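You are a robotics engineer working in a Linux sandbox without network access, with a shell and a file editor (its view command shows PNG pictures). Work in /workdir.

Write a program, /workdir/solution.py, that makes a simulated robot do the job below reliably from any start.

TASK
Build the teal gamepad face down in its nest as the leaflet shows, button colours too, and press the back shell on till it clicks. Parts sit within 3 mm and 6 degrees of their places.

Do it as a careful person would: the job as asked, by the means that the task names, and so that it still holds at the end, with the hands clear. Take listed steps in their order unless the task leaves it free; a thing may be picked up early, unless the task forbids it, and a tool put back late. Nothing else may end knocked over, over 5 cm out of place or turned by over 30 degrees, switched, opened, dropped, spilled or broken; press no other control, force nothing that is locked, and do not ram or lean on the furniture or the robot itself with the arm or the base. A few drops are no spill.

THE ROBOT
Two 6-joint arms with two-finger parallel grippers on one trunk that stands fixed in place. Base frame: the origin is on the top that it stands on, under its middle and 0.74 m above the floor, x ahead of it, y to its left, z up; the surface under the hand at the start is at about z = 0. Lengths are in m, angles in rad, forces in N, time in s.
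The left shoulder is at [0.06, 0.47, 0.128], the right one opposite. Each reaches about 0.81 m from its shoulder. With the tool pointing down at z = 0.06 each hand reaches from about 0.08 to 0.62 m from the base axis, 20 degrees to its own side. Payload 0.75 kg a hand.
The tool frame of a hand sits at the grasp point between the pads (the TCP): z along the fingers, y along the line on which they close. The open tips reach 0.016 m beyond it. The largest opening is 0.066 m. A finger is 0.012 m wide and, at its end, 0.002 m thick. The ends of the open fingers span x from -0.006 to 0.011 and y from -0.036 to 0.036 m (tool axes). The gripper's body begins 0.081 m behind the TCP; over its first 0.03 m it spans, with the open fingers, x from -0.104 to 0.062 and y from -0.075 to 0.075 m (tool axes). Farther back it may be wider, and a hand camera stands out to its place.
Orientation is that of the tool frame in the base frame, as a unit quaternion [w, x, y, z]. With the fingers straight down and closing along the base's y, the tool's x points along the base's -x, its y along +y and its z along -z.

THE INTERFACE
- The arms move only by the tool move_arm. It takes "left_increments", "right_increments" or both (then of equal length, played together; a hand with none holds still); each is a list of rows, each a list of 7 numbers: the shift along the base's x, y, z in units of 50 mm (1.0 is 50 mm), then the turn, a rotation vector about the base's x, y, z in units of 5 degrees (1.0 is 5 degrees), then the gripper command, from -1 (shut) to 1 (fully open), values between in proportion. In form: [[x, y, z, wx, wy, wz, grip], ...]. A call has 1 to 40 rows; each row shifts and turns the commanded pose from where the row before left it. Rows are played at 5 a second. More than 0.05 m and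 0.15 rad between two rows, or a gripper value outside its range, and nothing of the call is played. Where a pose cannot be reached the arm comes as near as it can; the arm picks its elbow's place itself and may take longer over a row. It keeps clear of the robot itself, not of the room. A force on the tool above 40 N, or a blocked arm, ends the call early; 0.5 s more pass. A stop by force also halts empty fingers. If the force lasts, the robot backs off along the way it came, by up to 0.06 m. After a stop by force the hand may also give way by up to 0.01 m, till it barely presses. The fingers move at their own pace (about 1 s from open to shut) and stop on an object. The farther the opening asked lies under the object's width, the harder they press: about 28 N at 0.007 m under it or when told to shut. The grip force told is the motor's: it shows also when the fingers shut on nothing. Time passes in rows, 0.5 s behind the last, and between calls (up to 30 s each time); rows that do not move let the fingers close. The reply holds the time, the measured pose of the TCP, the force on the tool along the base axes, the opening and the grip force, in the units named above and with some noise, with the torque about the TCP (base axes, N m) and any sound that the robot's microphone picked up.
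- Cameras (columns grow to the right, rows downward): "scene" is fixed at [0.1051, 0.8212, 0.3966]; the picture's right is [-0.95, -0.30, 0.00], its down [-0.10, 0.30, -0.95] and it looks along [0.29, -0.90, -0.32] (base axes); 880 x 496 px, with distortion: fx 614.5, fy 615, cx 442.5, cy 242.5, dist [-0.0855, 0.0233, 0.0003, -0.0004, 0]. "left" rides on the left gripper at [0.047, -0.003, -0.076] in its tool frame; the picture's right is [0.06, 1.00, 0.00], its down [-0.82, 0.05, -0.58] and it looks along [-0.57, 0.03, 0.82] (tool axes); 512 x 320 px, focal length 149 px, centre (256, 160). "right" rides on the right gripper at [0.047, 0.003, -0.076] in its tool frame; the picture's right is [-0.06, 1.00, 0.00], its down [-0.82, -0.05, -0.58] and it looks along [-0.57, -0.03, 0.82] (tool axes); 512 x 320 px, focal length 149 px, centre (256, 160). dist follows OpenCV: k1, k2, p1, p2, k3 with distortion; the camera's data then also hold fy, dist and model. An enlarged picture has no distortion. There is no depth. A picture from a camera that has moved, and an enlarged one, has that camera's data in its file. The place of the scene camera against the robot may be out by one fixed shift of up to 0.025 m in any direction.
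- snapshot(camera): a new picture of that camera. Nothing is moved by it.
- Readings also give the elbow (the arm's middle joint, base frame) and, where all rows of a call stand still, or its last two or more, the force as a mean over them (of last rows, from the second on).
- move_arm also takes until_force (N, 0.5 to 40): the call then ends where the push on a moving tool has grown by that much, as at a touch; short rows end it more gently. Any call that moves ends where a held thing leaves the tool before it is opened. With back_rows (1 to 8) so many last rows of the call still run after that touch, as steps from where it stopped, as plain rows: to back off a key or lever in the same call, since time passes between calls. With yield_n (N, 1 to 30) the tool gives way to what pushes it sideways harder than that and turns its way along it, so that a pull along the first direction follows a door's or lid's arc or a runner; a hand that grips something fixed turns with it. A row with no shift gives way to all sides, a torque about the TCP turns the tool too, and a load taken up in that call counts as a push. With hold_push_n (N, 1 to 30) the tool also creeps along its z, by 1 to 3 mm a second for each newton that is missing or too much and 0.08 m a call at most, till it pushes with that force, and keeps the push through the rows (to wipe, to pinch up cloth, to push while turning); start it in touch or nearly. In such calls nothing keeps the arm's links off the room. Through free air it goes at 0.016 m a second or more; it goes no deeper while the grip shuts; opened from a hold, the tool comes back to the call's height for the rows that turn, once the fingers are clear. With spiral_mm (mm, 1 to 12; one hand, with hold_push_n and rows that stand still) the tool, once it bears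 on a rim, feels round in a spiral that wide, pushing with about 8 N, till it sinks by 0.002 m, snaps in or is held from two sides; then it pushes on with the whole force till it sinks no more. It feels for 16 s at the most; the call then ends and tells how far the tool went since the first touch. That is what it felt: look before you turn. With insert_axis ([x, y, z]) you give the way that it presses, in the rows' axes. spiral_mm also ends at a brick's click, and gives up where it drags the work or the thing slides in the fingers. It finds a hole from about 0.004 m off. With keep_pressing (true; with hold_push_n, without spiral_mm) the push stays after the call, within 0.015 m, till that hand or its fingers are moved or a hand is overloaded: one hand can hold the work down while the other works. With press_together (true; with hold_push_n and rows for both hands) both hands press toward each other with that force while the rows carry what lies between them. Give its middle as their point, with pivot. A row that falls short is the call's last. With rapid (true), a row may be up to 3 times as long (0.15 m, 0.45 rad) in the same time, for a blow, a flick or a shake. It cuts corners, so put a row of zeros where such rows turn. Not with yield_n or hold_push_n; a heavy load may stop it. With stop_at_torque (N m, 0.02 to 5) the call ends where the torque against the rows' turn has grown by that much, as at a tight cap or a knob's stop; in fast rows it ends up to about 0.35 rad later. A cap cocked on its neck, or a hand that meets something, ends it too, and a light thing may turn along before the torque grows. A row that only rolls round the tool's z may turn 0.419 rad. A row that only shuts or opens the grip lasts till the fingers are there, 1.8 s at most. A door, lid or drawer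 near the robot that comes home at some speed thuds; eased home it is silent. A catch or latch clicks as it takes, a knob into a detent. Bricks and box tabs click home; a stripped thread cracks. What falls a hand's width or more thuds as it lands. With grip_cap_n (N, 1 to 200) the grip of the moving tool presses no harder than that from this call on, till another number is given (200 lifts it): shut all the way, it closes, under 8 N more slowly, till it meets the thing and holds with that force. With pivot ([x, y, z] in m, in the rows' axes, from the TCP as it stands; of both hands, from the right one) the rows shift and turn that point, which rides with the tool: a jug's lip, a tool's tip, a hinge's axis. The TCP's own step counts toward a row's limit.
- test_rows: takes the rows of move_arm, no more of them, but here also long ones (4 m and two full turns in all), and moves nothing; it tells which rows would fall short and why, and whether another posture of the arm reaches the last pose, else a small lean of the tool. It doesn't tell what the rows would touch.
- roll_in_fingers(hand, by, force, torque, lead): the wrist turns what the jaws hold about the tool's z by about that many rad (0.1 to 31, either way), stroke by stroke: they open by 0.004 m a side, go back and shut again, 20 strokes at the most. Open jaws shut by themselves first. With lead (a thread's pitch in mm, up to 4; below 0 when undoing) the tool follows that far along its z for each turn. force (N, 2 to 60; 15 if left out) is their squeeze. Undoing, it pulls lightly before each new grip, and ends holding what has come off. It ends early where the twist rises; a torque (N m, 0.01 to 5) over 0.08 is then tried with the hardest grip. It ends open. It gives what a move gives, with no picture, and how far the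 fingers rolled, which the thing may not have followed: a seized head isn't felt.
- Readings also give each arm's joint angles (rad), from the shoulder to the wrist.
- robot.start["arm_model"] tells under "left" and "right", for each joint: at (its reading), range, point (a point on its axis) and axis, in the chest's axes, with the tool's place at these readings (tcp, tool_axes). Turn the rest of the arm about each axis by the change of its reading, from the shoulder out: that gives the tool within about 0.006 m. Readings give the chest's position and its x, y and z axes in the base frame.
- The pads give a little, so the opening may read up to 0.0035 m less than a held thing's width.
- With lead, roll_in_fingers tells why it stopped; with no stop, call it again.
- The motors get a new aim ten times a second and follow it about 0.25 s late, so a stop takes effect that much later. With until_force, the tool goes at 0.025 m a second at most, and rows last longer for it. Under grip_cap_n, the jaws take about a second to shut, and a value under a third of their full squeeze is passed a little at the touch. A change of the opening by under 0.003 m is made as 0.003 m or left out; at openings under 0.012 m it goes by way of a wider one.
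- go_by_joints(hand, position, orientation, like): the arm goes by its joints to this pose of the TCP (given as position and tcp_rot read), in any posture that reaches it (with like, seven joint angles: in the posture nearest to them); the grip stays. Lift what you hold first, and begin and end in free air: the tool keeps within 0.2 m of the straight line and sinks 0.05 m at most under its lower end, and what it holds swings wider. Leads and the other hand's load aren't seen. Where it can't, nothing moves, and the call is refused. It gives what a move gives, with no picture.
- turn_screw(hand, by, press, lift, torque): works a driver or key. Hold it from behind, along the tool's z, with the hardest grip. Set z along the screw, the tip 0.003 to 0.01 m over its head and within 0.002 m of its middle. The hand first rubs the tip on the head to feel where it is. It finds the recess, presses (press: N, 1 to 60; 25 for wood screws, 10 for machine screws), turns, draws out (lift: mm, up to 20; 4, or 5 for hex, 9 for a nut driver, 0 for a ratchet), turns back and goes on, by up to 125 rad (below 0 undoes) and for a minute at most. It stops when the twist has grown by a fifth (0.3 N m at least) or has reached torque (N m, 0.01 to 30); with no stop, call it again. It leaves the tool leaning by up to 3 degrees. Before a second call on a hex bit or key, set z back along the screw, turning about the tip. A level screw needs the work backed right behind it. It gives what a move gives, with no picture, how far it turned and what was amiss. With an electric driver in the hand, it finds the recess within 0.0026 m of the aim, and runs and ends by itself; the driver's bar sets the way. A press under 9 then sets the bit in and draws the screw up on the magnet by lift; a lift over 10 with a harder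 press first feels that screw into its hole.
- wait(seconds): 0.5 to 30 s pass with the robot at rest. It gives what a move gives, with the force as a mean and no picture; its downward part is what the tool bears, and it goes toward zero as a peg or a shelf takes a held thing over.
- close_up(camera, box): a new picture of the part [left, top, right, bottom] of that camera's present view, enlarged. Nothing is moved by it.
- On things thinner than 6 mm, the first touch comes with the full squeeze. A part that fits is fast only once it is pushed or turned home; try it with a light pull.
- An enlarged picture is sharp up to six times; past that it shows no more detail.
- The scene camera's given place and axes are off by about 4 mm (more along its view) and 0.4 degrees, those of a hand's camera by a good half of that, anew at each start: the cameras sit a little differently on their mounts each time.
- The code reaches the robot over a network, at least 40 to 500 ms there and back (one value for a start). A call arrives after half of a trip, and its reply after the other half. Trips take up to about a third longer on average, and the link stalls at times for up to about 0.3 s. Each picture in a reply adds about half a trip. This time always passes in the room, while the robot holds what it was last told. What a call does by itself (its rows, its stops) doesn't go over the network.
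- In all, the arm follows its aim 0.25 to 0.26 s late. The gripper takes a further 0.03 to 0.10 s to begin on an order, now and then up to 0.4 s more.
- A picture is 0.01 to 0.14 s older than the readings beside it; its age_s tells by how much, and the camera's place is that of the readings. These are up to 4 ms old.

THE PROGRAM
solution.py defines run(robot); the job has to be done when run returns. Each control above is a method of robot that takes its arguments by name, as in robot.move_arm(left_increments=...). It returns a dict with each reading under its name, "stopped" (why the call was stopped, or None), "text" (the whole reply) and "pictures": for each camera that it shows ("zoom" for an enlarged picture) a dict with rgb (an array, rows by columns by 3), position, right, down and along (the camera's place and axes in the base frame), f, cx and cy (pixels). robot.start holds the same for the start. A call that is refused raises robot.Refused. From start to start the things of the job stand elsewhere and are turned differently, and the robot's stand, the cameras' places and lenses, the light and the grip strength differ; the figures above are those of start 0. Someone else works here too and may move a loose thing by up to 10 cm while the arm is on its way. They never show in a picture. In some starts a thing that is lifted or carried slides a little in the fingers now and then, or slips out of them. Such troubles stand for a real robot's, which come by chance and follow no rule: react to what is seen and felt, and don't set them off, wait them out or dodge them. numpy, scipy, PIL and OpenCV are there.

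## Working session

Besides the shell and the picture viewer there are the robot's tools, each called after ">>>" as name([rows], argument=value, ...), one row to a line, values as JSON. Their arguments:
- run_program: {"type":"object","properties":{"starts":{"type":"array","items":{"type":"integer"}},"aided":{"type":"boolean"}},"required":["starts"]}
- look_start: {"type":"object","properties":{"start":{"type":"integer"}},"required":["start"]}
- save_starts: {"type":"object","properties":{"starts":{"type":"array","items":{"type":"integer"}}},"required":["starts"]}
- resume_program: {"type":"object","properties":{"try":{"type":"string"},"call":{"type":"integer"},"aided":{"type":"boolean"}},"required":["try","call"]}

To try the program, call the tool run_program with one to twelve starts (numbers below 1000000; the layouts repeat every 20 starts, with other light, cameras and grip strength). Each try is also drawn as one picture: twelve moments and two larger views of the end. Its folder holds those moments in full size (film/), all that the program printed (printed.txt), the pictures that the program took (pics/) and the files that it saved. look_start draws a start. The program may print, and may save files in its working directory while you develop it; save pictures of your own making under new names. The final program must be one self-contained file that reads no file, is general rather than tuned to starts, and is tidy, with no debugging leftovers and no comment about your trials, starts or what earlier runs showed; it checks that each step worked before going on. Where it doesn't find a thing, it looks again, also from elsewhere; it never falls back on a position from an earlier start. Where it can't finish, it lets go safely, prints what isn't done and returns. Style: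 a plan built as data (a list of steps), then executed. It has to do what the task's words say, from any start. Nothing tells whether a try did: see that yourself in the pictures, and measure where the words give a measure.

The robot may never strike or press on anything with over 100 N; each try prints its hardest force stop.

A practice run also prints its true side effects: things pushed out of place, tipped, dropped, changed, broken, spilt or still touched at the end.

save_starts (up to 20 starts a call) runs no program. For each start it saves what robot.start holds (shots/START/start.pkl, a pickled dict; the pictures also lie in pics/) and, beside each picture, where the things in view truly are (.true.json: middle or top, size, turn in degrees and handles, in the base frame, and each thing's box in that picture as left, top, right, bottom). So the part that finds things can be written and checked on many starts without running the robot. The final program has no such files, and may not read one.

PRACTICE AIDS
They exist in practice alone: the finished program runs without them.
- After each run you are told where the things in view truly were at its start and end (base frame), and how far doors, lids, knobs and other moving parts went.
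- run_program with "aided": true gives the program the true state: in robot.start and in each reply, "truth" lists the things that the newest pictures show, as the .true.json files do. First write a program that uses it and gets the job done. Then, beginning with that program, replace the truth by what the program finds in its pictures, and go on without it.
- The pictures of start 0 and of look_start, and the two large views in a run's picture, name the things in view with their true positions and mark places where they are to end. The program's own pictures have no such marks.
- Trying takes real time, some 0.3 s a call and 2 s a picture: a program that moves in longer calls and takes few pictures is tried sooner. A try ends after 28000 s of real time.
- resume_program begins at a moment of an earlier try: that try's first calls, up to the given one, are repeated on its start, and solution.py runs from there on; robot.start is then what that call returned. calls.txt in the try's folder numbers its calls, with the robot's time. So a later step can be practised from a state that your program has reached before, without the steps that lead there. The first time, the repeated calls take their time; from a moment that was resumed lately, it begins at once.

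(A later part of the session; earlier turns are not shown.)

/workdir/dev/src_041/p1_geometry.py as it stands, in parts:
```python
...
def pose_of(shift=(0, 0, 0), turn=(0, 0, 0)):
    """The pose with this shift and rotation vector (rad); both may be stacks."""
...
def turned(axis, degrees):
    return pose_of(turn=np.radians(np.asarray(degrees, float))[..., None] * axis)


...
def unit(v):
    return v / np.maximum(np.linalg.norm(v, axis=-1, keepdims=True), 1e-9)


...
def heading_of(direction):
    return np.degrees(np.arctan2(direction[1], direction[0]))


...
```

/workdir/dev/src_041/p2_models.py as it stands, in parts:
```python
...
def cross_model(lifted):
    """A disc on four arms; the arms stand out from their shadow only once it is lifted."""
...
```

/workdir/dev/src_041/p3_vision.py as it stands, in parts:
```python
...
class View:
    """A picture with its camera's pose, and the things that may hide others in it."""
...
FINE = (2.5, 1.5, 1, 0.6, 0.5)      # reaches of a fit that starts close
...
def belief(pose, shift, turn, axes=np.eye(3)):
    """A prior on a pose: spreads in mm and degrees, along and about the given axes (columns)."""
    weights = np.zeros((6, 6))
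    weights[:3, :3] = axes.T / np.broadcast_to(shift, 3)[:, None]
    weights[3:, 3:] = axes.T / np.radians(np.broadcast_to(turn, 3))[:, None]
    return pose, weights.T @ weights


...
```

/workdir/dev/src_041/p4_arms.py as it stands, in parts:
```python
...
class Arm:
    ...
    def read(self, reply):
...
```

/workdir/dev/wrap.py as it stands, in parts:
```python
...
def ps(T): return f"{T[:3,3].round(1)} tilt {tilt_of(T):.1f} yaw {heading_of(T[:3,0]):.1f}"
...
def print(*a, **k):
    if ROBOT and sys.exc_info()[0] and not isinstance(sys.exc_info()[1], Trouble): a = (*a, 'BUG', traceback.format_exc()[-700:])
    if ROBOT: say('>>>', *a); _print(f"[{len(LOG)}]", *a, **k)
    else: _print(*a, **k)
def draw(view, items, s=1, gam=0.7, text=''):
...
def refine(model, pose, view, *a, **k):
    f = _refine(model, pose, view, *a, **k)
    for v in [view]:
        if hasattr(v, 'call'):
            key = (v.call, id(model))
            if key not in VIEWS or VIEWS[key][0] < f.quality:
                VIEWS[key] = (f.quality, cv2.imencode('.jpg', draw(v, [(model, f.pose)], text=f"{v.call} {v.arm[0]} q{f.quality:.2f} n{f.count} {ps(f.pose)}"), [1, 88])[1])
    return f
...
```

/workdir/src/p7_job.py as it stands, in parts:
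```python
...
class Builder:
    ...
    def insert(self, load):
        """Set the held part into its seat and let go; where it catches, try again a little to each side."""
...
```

View /workdir/v/a.png

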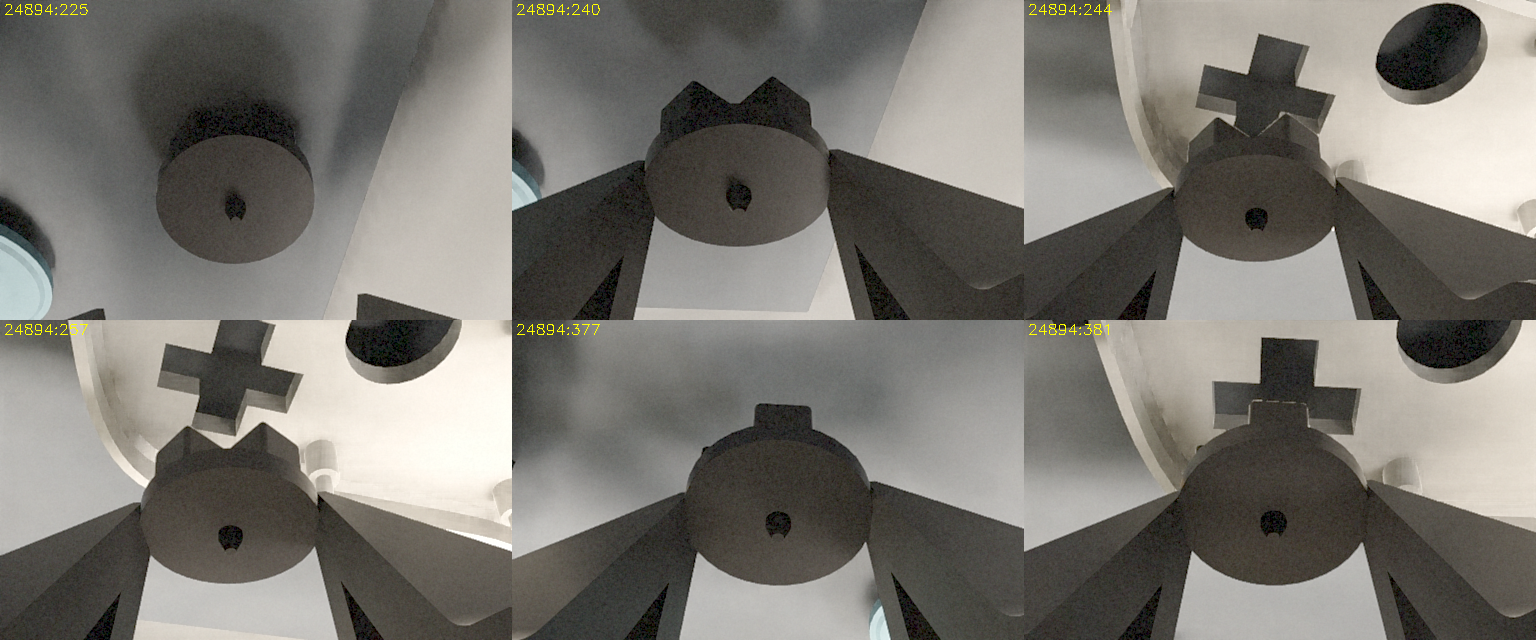

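```bash
cd /workdir; sed -n 1,135p src/p2_models.py; cat src/p3_vision.py
```

```text
# ------------------------------------------------------------------------------- models

@dataclass(eq=False)
class Model:
    """The shape and looks of a thing, with its origin in the middle of its underside."""
    solids: list
    edges: np.ndarray
    colour: object = None       # (hue, hue tolerance, least saturation), "dark" or "light"
    print_lines: object = None  # lines of points across the print that tells a symmetric thing's sides apart
    least_ink: float = 0.0      # a face with less is blank

    def __post_init__(self):
        self.points = np.vstack([solid.points for solid in self.solids])
        self.middle = (self.points.min(0) + self.points.max(0)) / 2
        self.radius = np.linalg.norm(self.points - self.middle, axis=1).max()
        self.surface = np.vstack([self.points, self.edges["at"][::4]])
        spokes = self.points[::len(self.points) // 40 + 1] - self.middle
        self.footing = np.vstack([self.middle + spokes * k for k in (0.3, 0.65, 1)])
        tinted = np.vstack([solid.points for solid in self.solids if solid.coloured])
        self.spot = (tinted.min(0) + tinted.max(0)) / 2     # the middle of the coloured pieces
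        self.area = ConvexHull(tinted[:, :2]).volume

    def corners(self, pose, spare):
        """Points around the thing, for framing a picture."""
        low, high = self.points.min(0) - spare * (X + Y), self.points.max(0) + spare * (X + Y)
        return apply(pose, np.vstack([grid((low[0], high[0]), (low[1], high[1]), z) for z in (low[2], high[2])]))


BOARD_HALF = np.array([130.0, 310.0])
BOARD_TOP, PEDESTAL_TOP, STAND_TOP = 6.0, 14.0, 32.0
FLOOR, RIM, PCB_SEAT, TAB_TOP = 27.0, 35.0, 36.0, 44.0
LID_SEAT = 36.5                             # where the back shell rests until it is pressed home
PCB_THICK, FRAME_TOP, STICK_LENGTH, STEM_LENGTH = 1.6, 5.55, 25.0, 9.0
LABEL = np.array([-7.0, 0.0, 17.55])        # the middle of the label on the back shell
CLUSTER, CROSS_HOLE = np.array([0.0, 48.0]), np.array([0.0, -48.0])
BUTTON_HOLES = {"far": (13, 48), "left": (0, 61), "near": (-13, 48), "right": (0, 35)}
CUPS = [(-51, 65), (-51, -65)]
HALF_OUTLINE = np.array([
    (24.11, 0), (24.16, 11.57), (24.65, 24.49), (26.72, 34.36), (28.64, 45.34), (26.87, 56.14),
    (22.04, 64.51), (13.03, 71.19), (-0.87, 76.2), (-14.76, 78.94), (-32.63, 81.66), (-50.55, 82.71),
    (-61.41, 81.74), (-68.88, 78.06), (-74.04, 68.67), (-70.37, 59.32), (-62.05, 52.3), (-51.92, 46.98),
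    (-42.18, 41.08), (-35.6, 33.44), (-34.3, 22.49), (-33.99, 10.58), (-34.17, 0)])
BUTTON_COLOURS = {"red": ((200, 25, 25), (0, 14, 0.55)), "yellow": ((230, 180, 10), (47, 12, 0.6)),
                  "blue": ((20, 80, 200), (219, 16, 0.55)), "green": ((25, 160, 65), (138, 20, 0.5))}
TEAL = (177, 14, 0.45)


def gamepad_outline(corners):
    loop = np.vstack([HALF_OUTLINE, HALF_OUTLINE[-2:0:-1] * [1, -1], HALF_OUTLINE[:1]])
    length = np.r_[0, np.cumsum(np.linalg.norm(np.diff(loop, axis=0), axis=1))]
    return CubicSpline(length, loop, bc_type="periodic")(np.arange(corners) * length[-1] / corners)


def gamepad_pieces(levels):
    """A body with the gamepad's outline, as a waist and two handles of three pieces each."""
    outline = gamepad_outline(160)
    rings = rings_of(outline, [(inset + 0.4, z) for inset, z in levels])
    x, y = outline.T
    regions = [abs(y) < 25]
    for out in (y, -y):
        regions += [(out > 21) & (out < 38), (out > 34) & (x > -43), (out > 34) & (x < -38)]
    return [Solid(rings[:, region]) for region in regions]


def front_shell_model():
    """The front shell; its frame is also the work board's, with z = 0 on the bench."""
    holes = [circle(5.6, centre, 24) for centre in BUTTON_HOLES.values()]
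    holes += [circle(10.2, (-17, y), 32) for y in (20, -20)] + [plus_sign(13.27, 4.77, CROSS_HOLE)]
    edges = [marking(hole[::-1], FLOOR, LIGHT, 2) for hole in holes]
    edges.append(marking(gamepad_outline(220), RIM, LIGHT, 3))
    return Model(gamepad_pieces([(0, FLOOR - 3), (0, FLOOR)]), np.concatenate(edges), "light")


def shell_fittings():
    """What stands on the front shell's floor, and the nest around it."""
    def wall(outline, thickness, top):
        rings = rings_of(outline, [(0, FLOOR), (thickness, FLOOR), (0, top), (thickness, top)])
        return [Solid(rings[:, [k - 1, k]]) for k in range(len(outline))]

    solids = wall(gamepad_outline(56), 2.2, RIM) + [prism(circle(2, CLUSTER, 8), FLOOR, 35.5),
                                                   prism(circle(3, (-25.5, 0), 8), FLOOR, PCB_SEAT)]
    for side in (1, -1):
        solids += wall(circle(13.5, (-51, 65 * side), 12), 1.8, 33)
        solids += [prism(circle(3.5, (13, 24 * side), 8), FLOOR, PCB_SEAT),
                   prism(circle(2, (13, 24 * side), 8), PCB_SEAT, 43)]
        for half, (x, y), low, high in [((1, 4), (25, 43), FLOOR, TAB_TOP), ((4, 1.5), (-21, 76), FLOOR, TAB_TOP),
                                        ((3.5, 2.5), (-44.5, 46), FLOOR, TAB_TOP), ((3, 6), (32, 45), 0, 33),
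                                        ((8, 3.5), (-24, 84), 0, 33), ((3, 5.5), (-78, 68), 0, 33)]:
            solids.append(prism(rectangle(*half, (x, y * side)), low, high))
    return solids


def board_fittings():
    """The work board with its handles, the pads' pedestals and the main board's stands."""
    solids = [prism(rectangle(*BOARD_HALF), 0, BOARD_TOP)]
    solids += [prism(rectangle(54, 5, (0, y)), BOARD_TOP, 44) for y in (300, -300)]
    solids += [prism(circle(12, (-45, y), 12), BOARD_TOP, PEDESTAL_TOP) for y in (190, 250)]
    solids += [prism(rectangle(23, 4, (80, y)), BOARD_TOP, STAND_TOP) for y in (-140, -230)]
    return solids


def button_model(name):
    rgb, colour = BUTTON_COLOURS[name]
    levels = [(2.6, 0), (1.52, 1.2), (1.52, 9), (0.06, 9), (0.06, 13)]
    solids = [Solid(rings_of(circle(7, corners=24), part)) for part in (levels[:3], levels[3:])]
    return Model(solids, edges_of(circle(7), levels, colour_key(rgb), ridges=[4], spacing=0.8), colour)


def cross_model(lifted):
    """A disc on four arms; the arms stand out from their shadow only once it is lifted."""
    solids = [prism(circle(15, corners=24), 9, 13), prism(rectangle(12.75, 4.25), 0, 9),
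              prism(rectangle(4.25, 12.75), 0, 9), prism(circle(2, corners=12), 13, 17)]
    nub = edges_of(circle(2, corners=20), [(0, 13), (0, 16)], LIGHT, signed=False, spacing=0.6)
    edges = [edges_of(circle(15, corners=72), [(0, 9), (0, 13)], LIGHT, ridges=[1], signed=False),
             nub[nub["at"][:, 2] < 16]]
    if lifted:
        edges.append(edges_of(plus_sign(12.73, 4.23), [(0, 0.3), (0, 9)], -LIGHT, spacing=0.5))
    return Model(solids, np.concatenate(edges), "dark")


def pad_model():
    """Its top is known by the dark line inside the rim."""
    key = colour_key((140, 190, 215)) + LIGHT / 2
    hole = circle(2.5, corners=20)[::-1]
    edges = [edges_of(circle(17.5, corners=72), [(0, 0), (0, 3)], key, ridges=[0, 1]),
             marking(hole, 3.1, key), turned_over(marking(hole, 0, key))]
    rim = rings_of(circle(16.4, corners=120), [(inset, 3) for inset in np.linspace(0, 2.4, 13)]).swapaxes(0, 1)
    return Model([prism(circle(17.5, corners=24), 0, 3)], np.concatenate(edges), (196, 12, 0.17), rim, 0.002)


def motor_model():
    """A steel can under a brass weight that lies toward x."""
    key = colour_key((190, 140, 30))


# ------------------------------------------------------------------------------- vision

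def widened(mask, pixels):
    return cv2.dilate(mask.astype(np.uint8), np.ones((2 * int(pixels) + 1,) * 2, np.uint8)) > 0


class View:
    """A picture with its camera's pose, and the things that may hide others in it."""

    def __init__(self, picture, camera, balance, fingers):
        self.rgb = picture["rgb"].astype(np.float32) * balance.astype(np.float32)
        self.f, self.centre = picture["f"], np.array([picture["cx"], picture["cy"]])
        self.size = np.array(self.rgb.shape[1::-1])
        self.camera = camera
        self.fingers = self.covers = fingers        # lists of (solids, pose)
        self.ignored = np.zeros(self.rgb.shape[:2], bool)
        self.blurs = {}

    def among(self, things):
        """The same view, knowing of these things as well."""
        def shows(points):
            pixels = self.project(points)
            return (pixels.max(0) > 0).all() and (pixels.min(0) < self.size).all()

        view = copy(self)
        view.covers = self.fingers + [([s for s in solids if shows(apply(pose, s.points))], pose)
                                      for solids, pose in things]
        return view

    def project(self, points):
        local = apply(inv(self.camera), points)
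        return local[..., :2] / np.maximum(local[..., 2:], 1.0) * self.f + self.centre

    def scale_at(self, point):
        """Pixels per mm."""
        return self.f / max((point - self.camera[:3, 3]) @ self.camera[:3, 2], 1.0)

    def point_at(self, pixel, height):
        """Where the line of sight through a pixel meets a level plane."""
        ray = self.camera[:3, :3] @ np.r_[(np.asarray(pixel) - self.centre) / self.f, 1]
        return self.camera[:3, 3] + ray * (height - self.camera[2, 3]) / min(ray[2], -1e-3)

    def inside(self, pixels, margin=2):
        return ((pixels > margin) & (pixels < self.size - margin)).all(-1)

    def sample(self, pixels, blur=0, image=None):
        if image is None:
            if blur not in self.blurs:
                self.blurs[blur] = cv2.GaussianBlur(self.rgb, (0, 0), blur) if blur else self.rgb
            image = self.blurs[blur]
        at = (pixels - 0.5).astype(np.float32)
        return cv2.remap(image, at[..., 0], at[..., 1], cv2.INTER_LINEAR, borderMode=cv2.BORDER_REPLICATE)

    def blocked(self, points, things, near=0.0, far=1.0):
        """Which lines of sight meet one of the things between these fractions of the way."""
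        hit = np.zeros(len(points), bool)
        for solids, pose in things:
            eye = apply(inv(pose), self.camera[:3, 3])
            rays = apply(inv(pose), points) - eye
            for solid in solids:
                enter, leave = solid.span(eye, rays)
                hit |= (enter < leave) & (enter < far) & (leave > near)
        return hit

    def silhouette(self, solids, pose, shrink=1.0, corner=(0, 0), shape=None, whole=False):
        """A picture that is 1 where the coloured pieces (or all of them) show."""
        image = np.zeros(shape or self.rgb.shape[:2], np.uint8)
        points = [apply(pose, solid.points) for solid in solids]
        eye = self.camera[:3, 3]
        order = sorted(range(len(solids)), key=lambda k: -norm(points[k].mean(0) - eye))
        for k in order:
            pixels = np.clip(self.project(points[k]) / shrink - corner - 0.5, -4000, 4000)
            hull = cv2.convexHull(np.round(pixels * 8).astype(np.int32))
            cv2.fillConvexPoly(image, hull, int(whole or solids[k].coloured), shift=3)
        return image

    def covered(self):
        mask = np.zeros(self.rgb.shape[:2], np.uint8)
        for solids, pose in self.fingers:
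            mask |= self.silhouette(solids, pose, whole=True)
        return widened(mask, 1) | self.ignored

    def share(self, model, pose):
        """How much of a thing is in the picture and not hidden by others."""
        points = apply(pose, model.surface)
        return (self.inside(self.project(points)) & ~self.blocked(points, self.covers, far=0.99)).mean()

    def ink(self, lines):
        """How deep the dark marks are that these lines of points cross."""
        patch = cv2.blur(self.sample(self.project(lines)).mean(2) + 1, (1, 5))
        brim = np.minimum(np.maximum.accumulate(patch, 1), np.maximum.accumulate(patch[:, ::-1], 1)[:, ::-1])
        return np.mean(np.percentile((1 - patch / brim).mean(1), (40, 55, 70)))

    def right_way_round(self, model, pose, may_be_flipped):
        """The pose of a symmetric thing, turned so that its print lies where it shows, or else on its far face."""
        def ink(candidate):
            return self.ink(apply(candidate, model.print_lines))

        if model.print_lines is None:
            return pose
        flip = pose_of(model.middle) @ turned(X, 180) @ pose_of(-model.middle)
        facing = pose if apply(inv(pose), self.camera[:3, 3])[2] > 0 else pose @ flip
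        facing = max(facing @ turned(Z, [0, 180]), key=ink)
        return facing @ flip if may_be_flipped and ink(facing) < model.least_ink else facing

    def grain(self, blur):
        """For each pixel, the doubled direction of the edge there as a vector of length 0 to 1."""
        image = 16 * np.sqrt(cv2.GaussianBlur(self.rgb, (0, 0), blur))
        dx, dy = (cv2.Sobel(image, -1, *order, scale=blur / 8) for order in ((1, 0), (0, 1)))
        xx, yy, xy = ((a * b).sum(2) for a, b in ((dx, dx), (dy, dy), (dx, dy)))
        return np.dstack([xx - yy, 2 * xy]) * (~self.covered() / (xx + yy + 20))[..., None]

    def likeness(self, model):
        """From -1 to 1 for each pixel: how much it looks like the model's colour."""
        rgb = cv2.GaussianBlur(self.rgb, (0, 0), 0.8)
        hue, saturation, value = cv2.split(cv2.cvtColor(rgb, cv2.COLOR_RGB2HSV))
        free = ~self.covered()
        if model.colour in ("dark", "light"):
            window = 5 * model.radius * self.scale_at(self.point_at(self.size / 2, 0))
            shrink = min(1, 21 / window)
            plain = np.where(free & (saturation < 0.3), value, np.median(value[free])).clip(0, 255).astype(np.uint8)
            ground = cv2.medianBlur(cv2.resize(plain, None, fx=shrink, fy=shrink, interpolation=cv2.INTER_AREA), 21)
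            ratio = np.log((value + 5) / (cv2.resize(ground, tuple(self.size)) + 5.0))
            score = (-ratio - 0.25) / 0.2 if model.colour == "dark" else (ratio - 0.12) / 0.1
            score = np.minimum(score, (0.2 * value + 12 - saturation * value) / 5)
        else:
            middle, tolerance, least = model.colour
            bench_tint = min(np.percentile(saturation[free], 25), 0.2)
            least = max(least, bench_tint + 0.09)
            score = np.minimum((tolerance - abs((hue - middle + 180) % 360 - 180)) / 4, (saturation - least) / 0.06)
            score = np.minimum(score, (saturation * value - 10) / 4)
        return np.where(free, np.clip(score, -1, 1), 0).astype(np.float32)


def visible_edges(model, pose, view):
    """The model's edge samples that the view shows, and for each a direction across it.

    A crease, with both its faces in view, shows by its shading alone; next to the outline it is left out.
    """
    edges = model.edges.copy()
    sight = apply(inv(pose), view.camera[:3, 3]) - edges["at"]
    facing = np.array([(edges[face] * unit(sight)).sum(1) for face in ("upper", "lower")])
    (upper, lower), crease = facing > 0, edges["ridge"] & (facing > 0.12).all(0)
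    edges["key"][crease], edges["signed"][crease] = LIGHT, False
    keep = crease | (upper != lower) & (upper | ((edges["upper"] * edges["lower"]).sum(1) > -0.99))
    edges, upper, sight = edges[keep], upper[keep], sight[keep]
    across = np.cross(edges["along"], np.where(upper[:, None], edges["upper"], -edges["lower"]))
    aside = unit(np.cross(edges["along"], sight))
    aside *= np.sign((aside * across).sum(1, keepdims=True))
    beside = apply(pose, edges["at"] + 0.3 * aside + 0.8 * unit(sight))
    keep = view.inside(view.project(beside), 3)
    keep &= ~view.blocked(beside, [(model.solids, pose)] + view.covers)
    keep &= ~view.blocked(apply(pose, edges["at"] - 0.5 * aside + 1.5 * unit(sight)), view.covers)
    if model.colour == "dark":
        behind = view.blocked(apply(pose, edges["at"] + aside), [(model.solids, pose)] + view.fingers, far=9)
        keep &= ~(behind & edges["signed"])
    return edges[keep], aside[keep]


def match_edges(edges, aside, pose, view, reach):
    """For each edge sample: its normal in the picture, the edge found along it, its strength, and the light there."""
    pixels = view.project(apply(pose, edges["at"]))
    along = unit(view.project(apply(pose, edges["at"] + 0.1 * edges["along"])) - pixels)
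    normal = np.c_[-along[:, 1], along[:, 0]]
    normal *= np.sign(((view.project(apply(pose, edges["at"] + 0.1 * aside)) - pixels) * normal).sum(1))[:, None]
    pace = max(0.5, reach / 10)
    offsets = np.arange(-np.ceil(reach / pace) - 3, np.ceil(reach / pace) + 4) * pace
    line = pixels[:, None] + normal[:, None] * offsets[:, None]
    profile = sum(view.sample(line + k * pace * along[:, None], int(pace)) for k in (-3, 0, 3)) / 3
    light = profile.mean((1, 2))
    profile = (profile * edges["key"][:, None]).sum(2) / np.clip(light / 90, 0.45, 1)[:, None]
    fall = profile[:, :-4] - profile[:, 4:]
    fall = np.where(edges["signed"][:, None], fall, abs(fall))
    offsets = offsets[2:-2]
    peak = (fall[:, 1:-1] >= fall[:, :-2]) & (fall[:, 1:-1] > fall[:, 2:])
    merit = peak * np.sqrt(np.maximum(fall[:, 1:-1], 0)) * np.exp(-0.5 * (offsets[1:-1] / reach) ** 2)
    best, rows = merit.argmax(1) + 1, np.arange(len(edges))
    before, top, after = (fall[rows, best + k] for k in (-1, 0, 1))
    offset = offsets[best] + pace * 0.5 * (before - after) / np.minimum(before - 2 * top + after, -1e-6)
    strength = np.clip((top - 3) / 9, 0, 1) * (merit.max(1) > 0)
    return normal, pixels + normal * np.clip(offset, -2 * reach, 2 * reach)[:, None], strength, light


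FINE = (2.5, 1.5, 1, 0.6, 0.5)      # reaches of a fit that starts close
WHITE, BLACK = 170, 6               # levels: dimmer cameras are brightened to the one, no edge shows under the other
INDEPENDENT = 15                    # neighbouring edge samples err alike, so all together count as this many


@dataclass
class Fit:
    pose: np.ndarray
    quality: float = 0.0    # the share of the edges in view that were found where the model has them
    count: int = 0          # edge samples in view
    score: float = 0.0      # the quality, together with how well the colour fits

    @property
    def found(self):
        return self.quality * self.count


def belief(pose, shift, turn, axes=np.eye(3)):
    """A prior on a pose: spreads in mm and degrees, along and about the given axes (columns)."""
    weights = np.zeros((6, 6))
    weights[:3, :3] = axes.T / np.broadcast_to(shift, 3)[:, None]
    weights[3:, 3:] = axes.T / np.radians(np.broadcast_to(turn, 3))[:, None]
    return pose, weights.T @ weights


def refine(model, pose, view, reaches, prior):
    """Fit the model's edges to a view, looking as far (mm) as each reach says in turn."""
    expected, firmness = prior
    for reach in reaches:
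        edges, aside = visible_edges(model, pose, view)
        if len(edges) < 8:
            return Fit(pose)
        scale = view.scale_at(apply(pose, model.middle))
        span = max(2.0, reach * scale)
        normal, target, strength, light = match_edges(edges, aside, pose, view, span)
        spread = max(0.5, span / 5)
        for _ in range(5):
            points = apply(pose, edges["at"])
            miss = ((target - view.project(points)) * normal).sum(1)
            local = apply(inv(view.camera), points)
            slope = np.c_[normal, -(normal * local[:, :2]).sum(1) / local[:, 2]] * view.f / local[:, 2:]
            slope = slope @ view.camera[:3, :3].T
            slope = np.c_[slope, np.cross(points - pose[:3, 3], slope)]
            weight = strength / (1 + (miss / spread) ** 2) / spread ** 2 * min(1, INDEPENDENT / len(edges))
            pull = slope.T @ (weight * miss) - firmness @ gap(pose, expected)
            pose = moved(pose, np.linalg.solve(firmness + slope.T @ (slope * weight[:, None]), pull))
    found = np.minimum(1, 2 * strength) * (abs(miss) < max(0.8, 0.2 * scale))
    due = np.maximum(found, np.where(light < BLACK, 0.25, 1))
    return Fit(pose, found.sum() / due.sum(), len(edges))


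def overlap(model, pose, view, likeness, area):
    """How well the model accounts for a patch of its colour with this area, from 0 to 1."""
    shape = view.silhouette(model.solids, pose) > 0
    around = widened(shape, max(3, 4 * view.scale_at(apply(pose, model.middle)))) & ~shape
    inside, outside = ((region & (likeness > 0)).sum() / max(1, (region & (likeness != 0)).sum())
                       for region in (shape, around))
    return inside * (1 - outside) * min(1, 3 * shape.sum() / area)


def slide(model, poses, view, likeness, reach):
    """Slide each pose on its level, by up to `reach`, onto matching pixels; the best come first."""
    middle = np.mean([apply(pose, model.middle) for pose in poses], axis=0)
    scale = view.scale_at(middle)
    shrink = max(1.0, model.radius * scale / 32)
    small = cv2.resize(likeness, None, fx=1 / shrink, fy=1 / shrink, interpolation=cv2.INTER_AREA)
    play = int(reach * scale / shrink) + 1
    half = int(1.6 * model.radius * scale / shrink) + 2
    results = []
    for pose in poses:
        centre = apply(pose, model.middle)
        pixel = view.project(centre)
        corner = np.round(pixel / shrink) - half
        shape = view.silhouette(model.solids, pose, shrink, corner, (2 * half, 2 * half)).astype(np.float32)
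        window = cv2.warpAffine(small, np.c_[np.eye(2), play - corner], (2 * (half + play),) * 2,
                                flags=cv2.INTER_NEAREST, borderValue=-0.3)
        _, score, _, best = cv2.minMaxLoc(cv2.matchTemplate(window, shape, cv2.TM_CCORR))
        shift = view.point_at(pixel + (np.array(best) - play) * shrink, centre[2]) - centre
        results.append((score, pose_of(shift) @ pose))
    return [pose for _, pose in sorted(results, key=lambda result: -result[0])]


def snap(model, poses, view, grain, reach):
    """Slide each pose on its level, by up to `reach`, onto edges that run like its own; the best come first."""
    results = []
    for pose in poses:
        edges, _ = visible_edges(model, pose, view)
        edges = edges[::len(edges) // 100 + 1]
        shifts = grid(*[np.linspace(-reach, reach, 2 * int(min(14, reach / 0.6)) + 1)] * 2)
        at = apply(pose, edges["at"])
        x, y = unit(view.project(apply(pose, edges["at"] + 0.1 * edges["along"])) - view.project(at)).T
        if len(edges) >= 8:
            seen = view.sample(view.project(at + shifts[:, None]), image=grain)
            scores = (seen * np.c_[y * y - x * x, -2 * x * y]).sum(2).mean(1)
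            results.append((scores.max(), pose_of(shifts[scores.argmax()]) @ pose))
    return [pose for _, pose in sorted(results, key=lambda result: -result[0])]


def track(model, view, prior, reach, poses=None):
    """The best fit of a thing that should be within `reach` of the prior's pose, or of one of the poses."""
    expected, firmness = prior
    grain = view.grain(max(1.0, 0.3 * view.scale_at(apply(expected, model.middle))))
    starts = [(expected, FINE[3:]), (expected, FINE[1:])]
    starts += [(pose, FINE[1:]) for pose in snap(model, [expected] if poses is None else poses, view, grain, reach)[:3]]

    def merit(fit):
        step = gap(fit.pose, expected)
        return fit.quality - 0.03 * np.sqrt(step @ firmness @ step)

    return max((refine(model, pose, view, reaches, prior) for pose, reaches in starts), key=merit)


def settled(model, fit, view):
    """The fit with the thing standing level, unless the view shows that it leans."""
    axis, spot = fit.pose[:3, 2], pose_of(model.spot)
    upright = moved(fit.pose @ spot, np.r_[0, 0, 0, np.cross(axis, Z * np.sign(axis[2]))]) @ inv(spot)
    steady = refine(model, upright, view, FINE[1:], belief(upright, 3, (0.3, 0.3, 8)))
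    return replace(fit, pose=steady.pose) if abs(axis[2]) > 0.92 and steady.found > 0.88 * fit.found else fit


def blobs(likeness):
    """The middles (pixels) and areas of the patches that match."""
    _, _, stats, middles = cv2.connectedComponentsWithStats((likeness > 0).astype(np.uint8))
    return [(middle + 0.5, area) for middle, area in zip(middles[1:], stats[1:, cv2.CC_STAT_AREA]) if area >= 12]


def leaning(model, pose, degrees):
    """The pose tipped about the middle of the model's colour, in eight directions."""
    spot = pose_of(model.spot)
    return [moved(pose @ spot, np.r_[0, 0, 0, turn, 0]) @ inv(spot) for turn in circle(np.radians(degrees), corners=8)]


def detect(model, view, guesses_at, shift, turn, lean=0, landings_at=None):
    """Fits of the model to the patches of its colour in a view, the best first.

    `guesses_at` gives, for a pixel, groups of poses in which the thing might lie there. Where none
    fits well, it may stand on an edge and `lean` by about so many degrees, or lie as `landings_at` gives.
    """
    scale = view.scale_at(view.point_at(view.size / 2, 0))
    closing = cv2.getStructuringElement(cv2.MORPH_ELLIPSE, (int(0.07 * model.radius * scale) * 2 + 1,) * 2)
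    likeness = cv2.morphologyEx(view.likeness(model), cv2.MORPH_CLOSE, closing)
    grain = view.grain(max(1.0, 0.35 * scale))
    by_colour = 0.15 if model.colour == "dark" else 0.5      # shadows and gloss blur the shape of a dark thing
    coarse = [reach for reach in (6, 4, *FINE) if reach < model.radius / 4]

    def judged(pose, reaches, handicap, area):
        fit = refine(model, pose, view, reaches, belief(pose, shift, turn))
        strayed = max(0, abs(gap(fit.pose, pose)[2]) / shift[2] - 1.5)
        fit.score = (1 - by_colour) * fit.quality + by_colour * overlap(model, fit.pose, view, likeness, area)
        fit.score -= handicap + 0.05 * strayed
        fit.score *= min(1, view.share(model, fit.pose) + 0.05 + model.radius / 200)
        return fit

    fits = []
    for pixel, area in blobs(likeness):
        size = area / view.scale_at(view.point_at(pixel, 15)) ** 2 / model.area
        if not 0.05 < size < 4:
            continue
        tried = []
        for handicap, poses in guesses_at(pixel):
            for group in halves(slide(model, poses, view, likeness, 0.6 * model.radius)):
                for reach in (0.25, 0.1):
                    group = slide(model, group[:max(3, len(group) // 2)], view, likeness, reach * model.radius)
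                tried.append(judged(group[0], coarse, handicap, area))
                for pose in snap(model, group[:3], view, grain, min(9, 0.6 * model.radius))[:1]:
                    tried.append(judged(pose, FINE if model.radius > 40 else FINE[2:], handicap, area))
        if landings_at and tried and size > 0.15:
            landings = slide(model, landings_at(pixel), view, likeness, 0.3 * model.radius)
            tried += [judged(pose, coarse, 0.05, area) for pose in landings[:10 + len(landings) // 60]]
        best = best_of(tried)
        if lean and best.score > 0.45 and best.quality < 0.8:
            best = best_of([best] + [judged(pose, coarse[-4:], 0.05, area) for pose in leaning(model, best.pose, lean)])
        fits.append(best)
    return sorted((fit for fit in fits if fit.count), key=lambda fit: -fit.score)


def best_of(fits):
    return max(fits, key=lambda fit: fit.score, default=Fit(np.eye(4)))


def halves(poses):
    """The poses that head as the first one does, and those that head the other way."""
    groups = [[pose for pose in poses if (pose[:3, 0] @ poses[0][:3, 0] > 0) == alike] for alike in (True, False)]
    return [group for group in groups if group]
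```

```bash
cd /workdir; cat dev/wrap.py; cat runs/043_start24894/pics/240_zoom.json; sed -n 215,250p runs/043_start24894/calls.txt; ls runs | wc -l; ls runs | cut -c1-3 | uniq -c | tr '\n' ' '
```

```text
# ===== dev wrapper =====
import pickle, time, traceback, sys, os
np.set_printoptions(precision=2, suppress=True, linewidth=200)
LOG = []; DBG = []; SAVE = True
def ps(T): return f"{T[:3,3].round(1)} tilt {tilt_of(T):.1f} yaw {heading_of(T[:3,0]):.1f}"
def pack(r):
    r = dict(r)
    if r.get('pictures'):
        r['pictures'] = {k: {**p, 'rgb': cv2.imencode('.png', p['rgb'], [cv2.IMWRITE_PNG_COMPRESSION, 1])[1]} for k, p in r['pictures'].items()}
    return r
def unpack_reply(r):
    r = dict(r)
    if r.get('pictures'):
        r['pictures'] = {k: {**p, 'rgb': cv2.imdecode(p['rgb'], 1)} for k, p in r['pictures'].items()}
    return r
class Logged:
    def __init__(s, robot): s.r = robot; s.start = robot.start; s.Refused = robot.Refused; s.t = 0
    def __getattr__(s, name):
        if name.startswith('__'): raise AttributeError(name)
        def call(**k):
            if s.t > 3000: raise KeyboardInterrupt('dev time limit')
            r = getattr(s.r, name)(**k); LOG.append((name, k, pack(r))); s.t = r.get('time_s', s.t)
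            if r.get('stopped'): say('STOPPED', r['stopped'])
            if r.get('heard'): say('HEARD', r['heard'])
            return r
        return call
    def __reduce__(s): return (str, ('robot',))
ROBOT = None
_print = print; LINES = []
def say(*a): LINES.append(' '.join(map(str, (f"[{len(LOG)} {ROBOT.t if ROBOT else 0:.0f}s]", *a))))
def print(*a, **k):
    if ROBOT and sys.exc_info()[0] and not isinstance(sys.exc_info()[1], Trouble): a = (*a, 'BUG', traceback.format_exc()[-700:])
    if ROBOT: say('>>>', *a); _print(f"[{len(LOG)}]", *a, **k)
    else: _print(*a, **k)
def draw(view, items, s=1, gam=0.7, text=''):
    im = (255*np.clip(view.rgb[..., ::-1]/255, 0, 1)**gam).astype(np.uint8); im = cv2.resize(im, None, fx=s, fy=s, interpolation=cv2.INTER_CUBIC)
    for model, pose in items:
        if isinstance(model, list):
            for so in model:
                h = cv2.convexHull(np.round(np.clip(view.project(apply(pose, so.points))*s-0.5, -4000, 4000)*8).astype(np.int32)); cv2.polylines(im, [h], True, (0, 200, 255), 1, cv2.LINE_AA, 3)
            continue
        e, a = visible_edges(model, pose, view)
        if len(e) == 0: continue
        sc = view.scale_at(apply(pose, model.middle))
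        n, t, st, _ = match_edges(e, a, pose, view, max(2, .4*sc)); uv = view.project(apply(pose, e['at'])); miss = abs(((t-uv)*n).sum(1))
        for p, m, w in zip(uv, miss, st): cv2.circle(im, tuple(np.round((p*s-0.5)*8).astype(int)), 6, (0, 255, 0) if m < max(.8, .2*sc) and w > 0.3 else (255, 0, 255), -1, cv2.LINE_AA, 3)
    cv2.putText(im, text, (3, 14), 0, 0.45, (0, 255, 255), 1)
    return im
_look = Arm.look
VIEWS = {}; LOOKS = []
def look(self, *a, **k):
    v = _look(self, *a, **k); v.call = len(LOG); v.arm = self.side; v.angles = self.angles
    B = BUILDER.bench
    LOOKS.append(dict(call=v.call, who=who(), arm=self.side, camera=v.camera, hand=self.pose, opening=self.opening, balance=self.balance, shell=B.shell, leaflet=B.leaflet,
                      offsets=self.offsets, mount=self.mount, angles=self.angles, grip=self.grip,
                      parts={n: (p.pose, p.score, p.seated, p.seat) for n, p in B.parts.items()}))
    return v
Arm.look = look
_refine = refine
def refine(model, pose, view, *a, **k):
    f = _refine(model, pose, view, *a, **k)
    for v in [view]:
        if hasattr(v, 'call'):
            key = (v.call, id(model))
            if key not in VIEWS or VIEWS[key][0] < f.quality:
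                VIEWS[key] = (f.quality, cv2.imencode('.jpg', draw(v, [(model, f.pose)], text=f"{v.call} {v.arm[0]} q{f.quality:.2f} n{f.count} {ps(f.pose)}"), [1, 88])[1])
    return f
_run = globals().get("run")
def run(robot):
    global ROBOT
    t = time.time(); ROBOT = Logged(robot)
    try: globals().get('experiment', _run)(ROBOT)
    except BaseException: traceback.print_exc(file=sys.stdout)
    finally:
        if SAVE: pickle.dump(dict(start=pack(robot.start), log=LOG), open('log.pkl', 'wb'))
        pickle.dump(KEEP, open('keep.pkl', 'wb')); pickle.dump(LOOKS, open('looks.pkl', 'wb'))
        os.makedirs('dbg', exist_ok=True); seen = {}
        for (c, _), (q, b) in VIEWS.items():
            seen[c] = seen.get(c, -1)+1; open(f'dbg/{c:04d}_{seen[c]}.jpg', 'wb').write(b.tobytes())
        print('sim', round(ROBOT.t), 'real', round(time.time()-t), 'cpu', round(time.process_time())); open('dev.txt', 'w').write('\n'.join(LINES)+'\n')

def _wrap(cls, name, after=None, before=None):
    f = getattr(cls, name) if cls else globals()[name]
    def g(*a, **k):
        if before: before(*a, **k)
        r = f(*a, **k)
        if after: after(r, *a, **k)
        return r
    setattr(cls, name, g) if cls else globals().__setitem__(name, g)
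D6 = np.array([1, 1, 1, 57.3, 57.3, 57.3])
def gs(g): return str((g*D6).round(1))
def hs(h): return f"az {heading_of(np.cross(h[:3,1], Z)):.0f} lean {(180-tilt_of(h))*np.sign(h[2,0]):.0f}"
def who(): return next((fr.function for fr in inspect.stack(0)[2:9] if fr.function in ('search', 'find_shell', 'pick', 'approach', 'measure_load', 'see_shell', 'sits_right', 'confirm', 'insert', 'set_down', 'press_home')), '')
import inspect
KEEP = []
_wrap(Builder, '__init__', lambda r, s, robot: globals().__setitem__('BUILDER', s))
_wrap(Builder, 'calibrate', lambda r, s: say('shell', ps(s.bench.shell)))
_wrap(Builder, 'survey', lambda r, s: say('survey', *[f"{n}:{p.score:.2f}" for n, p in s.bench.parts.items()]))
_wrap(Builder, 'install', before=lambda s, n: say('=====', n))
_wrap(Builder, 'press_home', before=lambda s, n: say('===== press'))
_wrap(Builder, 'confirm', lambda r, s, p: say('located', ps(p.pose), f"s{p.score:.2f}") if r else say('not confirmed', p.last_place.round()))
_wrap(None, 'plan_transfer', lambda t, p, *a: say('plan', t.hold.arm.side, 'final' if t.final else f'RELAY {t.target[:3,3].round()}', f"c{t.cost:.1f} w{t.hold.width} o{t.hold.opening}", 'pick', hs(p.pose@t.hold.grasp) if p.pose is not None else '-', 'put', hs(t.target@t.hold.grasp), f"q3 {t.hold.arm.chain.inverse(t.target@t.hold.grasp)[2]:.2f}"))
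_wrap(Arm, 'set_grip', lambda r, s, o: o == 0 and say(f'  grip {s.opening:.1f}'))
_wrap(Builder, 'measure_turn', lambda r, s, a: say('  turn', ps(a.pose@a.load.held)))
STEPS = []
_wrap(Arm, 'slide_to', lambda r, s, g, *a: STEPS.append((gap(s.pose, g)[2], s.push, s.pose)))
def _desc(r, s, g, entry=0):
    say(f'  down {who()} left {r:.1f}', gs(gap(s.pose, g)), ' '.join(f"{gap(p, g)[2]:.1f}/{norm(gap(p, g)[:2]):.1f}/{f:.0f}" for _, f, p in STEPS))
_wrap(Arm, 'descend', _desc, before=lambda *a: STEPS.clear())
_wrap(Arm, 'press', lambda r, s: say('  press', s.clicked, ' '.join(f"{p[2,3]:.1f}/{f:.0f}" for _, f, p in STEPS)), before=lambda *a: STEPS.clear())
def _keep(f, m, v, prior, *a):
    if not hasattr(v, 'arm'): return
    w = who(); arm = [a for a in BUILDER.arms if a.side == v.arm][0]; g = gap(f.pose, prior[0]); extra = ''
    if w == 'measure_load': g = np.r_[g[:3] @ arm.pose[:3, :3], g[3:] @ arm.pose[:3, :3]]
    if w == 'sits_right':
        e = gap(f.pose@pose_of(m.middle), prior[0]@pose_of(m.middle))[:3]; sg = unit(apply(prior[0], m.middle)-v.camera[:3, 3]); extra = f"across {norm(np.cross(e, sg)):.1f} along {e@sg:.1f}"
    say(f'  {w} q{f.quality:.2f} n{f.count}', gs(g), extra)
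    names = [n for n, p in BUILDER.bench.parts.items() if m is p.model]
    KEEP.append(dict(call=v.call, who=w, name=names[0] if names else 'shell', arm=v.arm, camera=v.camera, hand=arm.pose, opening=arm.opening,
                     balance=arm.balance, prior=prior[0], pose=f.pose, q=f.quality, shell=BUILDER.bench.shell))
_wrap(None, 'track', _keep)
{"position": [0.2181, 0.088, 0.1029], "right": [-0.9893, -0.1062, 0.0994], "down": [0.0322, 0.5067, 0.8615], "along": [-0.1419, 0.8556, -0.4979], "f": 663.6, "cx": 232.2, "cy": 297.7, "age_s": 0.034}215 465.1 s move_arm
216 466.1 s move_arm
217 467.1 s move_arm
218 468.1 s move_arm
219 469.1 s move_arm
220 470.1 s move_arm
221 471.7 s move_arm
222 473.3 s move_arm
223 473.9 s close_up
224 474.3 s close_up
225 476.2 s move_arm
226 477.4 s move_arm
227 478.4 s move_arm
228 479.4 s move_arm
229 480.8 s move_arm
230 482.2 s move_arm
231 483.3 s move_arm
232 484.3 s move_arm
233 485.3 s move_arm
234 486.7 s move_arm
235 488.3 s move_arm
236 488.9 s close_up
237 489.3 s close_up
238 491.0 s move_arm
239 492.2 s move_arm
240 493.4 s move_arm
241 494.4 s move_arm
242 495.4 s move_arm
243 496.4 s move_arm
244 497.4 s move_arm
245 498.5 s move_arm
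246 499.5 s move_arm
247 501.3 s move_arm
248 502.9 s move_arm
249 503.5 s close_up
250 503.9 s close_up
121
      1 002       1 003       1 004       1 005       1 006       1 007       1 008       1 009       1 010       1 011       1 012       1 013       3 014       2 015       1 016       1 017       3 018      10 019       1 020      10 021       1 022       1 023      10 024       8 025       8 026       1 027       1 028       1 029       1 030       1 031       1 032       1 033       8 034      10 040      10 041       5 042      10 043 
```

```bash
cd /workdir; cat > dev/c1.py <<'E'
import sys,json,cv2,numpy as np
sys.path.insert(0,'/workdir/dev')
src=''.join(open(f).read() for f in sorted(__import__('glob').glob('/workdir/src/p*.py')))+open('/workdir/dev/wrap.py').read()
exec(compile(src,'sol','exec'))
def view_of(run,n):
    j=json.load(open(f'/workdir/runs/{run}/pics/{n:03d}_zoom.json')); j['rgb']=cv2.imread(f'/workdir/runs/{run}/pics/{n:03d}_zoom.png')[...,::-1]
    cam=np.eye(4); cam[:3,:3]=np.array([j['right'],j['down'],j['along']]).T; cam[:3,3]=np.array(j['position'])*1000
    return View(j,cam,np.ones(3)*1.0,[])
if __name__=='__main__':
    M,L=cross_model(False),cross_model(True); ims=[]
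    for n,px in ((240,(226,185)),(244,(231,208)),(257,(229,207)),(377,(266,193))):
        v=view_of('043_start24894',n); print(n,v.rgb.mean(),v.camera[:3,3])
        best=None
        for dist in (80,85,90,95,100):
            ray=v.camera[:3,:3]@unit(np.r_[(np.array(px)-v.centre)/v.f,1]); P=pose_of(v.camera[:3,3]+ray*dist-13*Z)
            f=refine(M,P,v,(4,*FINE),belief(P,5,8))
            if best is None or f.quality>best.quality: best=f
        print(' disc',ps(best.pose),best.quality,best.count)
        pose=best.pose
        fits=[refine(L,s,v,FINE[2:],belief(s,0.5,(1,1,4))) for s in pose@turned(Z,np.arange(-45,45,5))]
        print(' '.join(f"{heading_of(f.pose[:3,0]):.0f}:{f.quality:.2f}/{f.count}" for f in fits))
        b=max(fits,key=lambda f:f.quality); ims.append(draw(v,[(L,b.pose)],gam=0.5,text=f'{n} {ps(b.pose)}'))
    cv2.imwrite('/workdir/v/a.png',np.vstack([np.hstack(ims[:2]),np.hstack(ims[2:])]))
E
python3 dev/c1.py; grep -n "def spun_like" -A12 src/*.py; grep -n "def plan_transfer" -B2 -A60 src/p5_planning.py
```

```text
240 51.05721 [218.1  88.  102.9]
 disc [202.9 167.1  24.5] tilt 7.0 yaw -1.0 0.6140484976557914 125
-45:0.46/200 -44:0.48/201 -35:0.43/200 -28:0.45/200 -27:0.43/198 -21:0.48/194 -15:0.47/189 -11:0.47/185 -6:0.48/184 -1:0.44/186 3:0.46/191 8:0.42/191 14:0.46/185 19:0.47/183 24:0.44/185 29:0.41/189 34:0.41/194 37:0.44/196
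244 80.28397 [ 242.7 -124.4  128.5]
 disc [ 307.5 -107.8   37.1] tilt 3.3 yaw 0.5 0.6045849390796477 125
-43:0.38/196 -39:0.41/198 -37:0.41/200 -29:0.38/200 -23:0.41/197 -21:0.42/196 -13:0.41/192 -9:0.41/187 -4:0.44/184 -1:0.41/181 7:0.48/185 8:0.48/186 15:0.42/189 23:0.45/182 26:0.49/182 30:0.43/184 36:0.46/189 40:0.42/192
257 98.364975 [ 232.3 -127.4  129.2]
 disc [ 305.4 -109.    46.1] tilt 2.0 yaw 1.3 0.539013237322668 125
-41:0.38/200 -39:0.45/201 -38:0.44/202 -28:0.38/203 -20:0.38/200 -19:0.44/199 -14:0.40/193 -8:0.44/189 -4:0.46/187 1:0.46/185 6:0.45/188 12:0.42/192 18:0.47/189 21:0.44/186 25:0.46/186 31:0.43/187 35:0.40/190 40:0.38/194
377 53.12818 [183.5  36.7 118.2]
 disc [235.3  70.9  22.7] tilt 4.2 yaw 1.5 0.5328854215352391 122
-44:0.42/159 -39:0.42/162 -33:0.43/164 -28:0.41/166 -24:0.41/169 -19:0.40/173 -13:0.40/175 -8:0.39/172 -4:0.43/166 1:0.41/164 7:0.43/164 12:0.46/163 16:0.46/160 20:0.46/157 27:0.49/162 28:0.50/160 37:0.48/158 42:0.47/161
src/p1_geometry.py:84:def spun_like(pose, other):
src/p1_geometry.py-85-    """The pose, turned about its own z so that its x points as the other's does."""
src/p1_geometry.py-86-    return pose @ turned(Z, heading_of(other[:3, 0] @ pose[:3, :3]))
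src/p1_geometry.py-87-
src/p1_geometry.py-88-
src/p1_geometry.py-89-def tilt_of(pose):
src/p1_geometry.py-90-    return np.degrees(np.arccos(np.clip(pose[..., 2, 2], -1, 1)))
src/p1_geometry.py-91-
src/p1_geometry.py-92-
src/p1_geometry.py-93-def heading_of(direction):
src/p1_geometry.py-94-    return np.degrees(np.arctan2(direction[1], direction[0]))
src/p1_geometry.py-95-
src/p1_geometry.py-96-
423-
424-
425:def plan_transfer(part, holds, arms, bench):
426-    """The part's next carry: straight to its seat, unless a stopover is much cheaper."""
427-    terrain, reluctance = bench.terrain(without=part), 2.5 + 4 * part.stopovers
428-    seats = raised(part.seats(bench.shell), part.release)
429-    caught = part.captive and part.nearby_seat(bench.shell, part.pose) is not None
430-    must_wait = part.covering and not caught and any(other.doubted for other in bench.parts.values())
431-    best = best_transfer(part, [] if must_wait else holds, lambda grasp: (seats, seating_cost(part, grasp)), terrain)
432-    best.final = True
433-    if best.cost > reluctance + 2 + 30 * caught:
434-        relay = best_transfer(part, holds, stopovers(part, arms, bench, terrain), terrain)
435-        best = relay if relay.cost + reluctance < best.cost else best
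436-    if best.hold is None:
437-        raise Trouble(f"neither hand can take the {part.name} on from where it is")
438-    return best
439-
440-
441-def plan_set_down(load, arms, bench):
442-    """Where to let go of a part as it is held now, from as little height as can be."""
443-    terrain = bench.terrain()
444-    hold = replace(load.hold, grasp=inv(load.held))
445-    targets, costs = stopovers(load.part, arms, bench, terrain)(hold.grasp)
446-    for drop in (0, 3, 8, 20):
447-        relay = best_transfer(load.part, [hold], lambda grasp: (raised(targets, drop), costs), terrain)
448-        if relay.hold is not None:
449-            return relay.target
450-    pose = hold.arm.pose @ load.held        # with no free place in reach, it is lowered where it is
451-    points = apply(pose, load.part.model.surface)
452-    return raised(pose, (terrain.height(points) - points[:, 2]).max())
```

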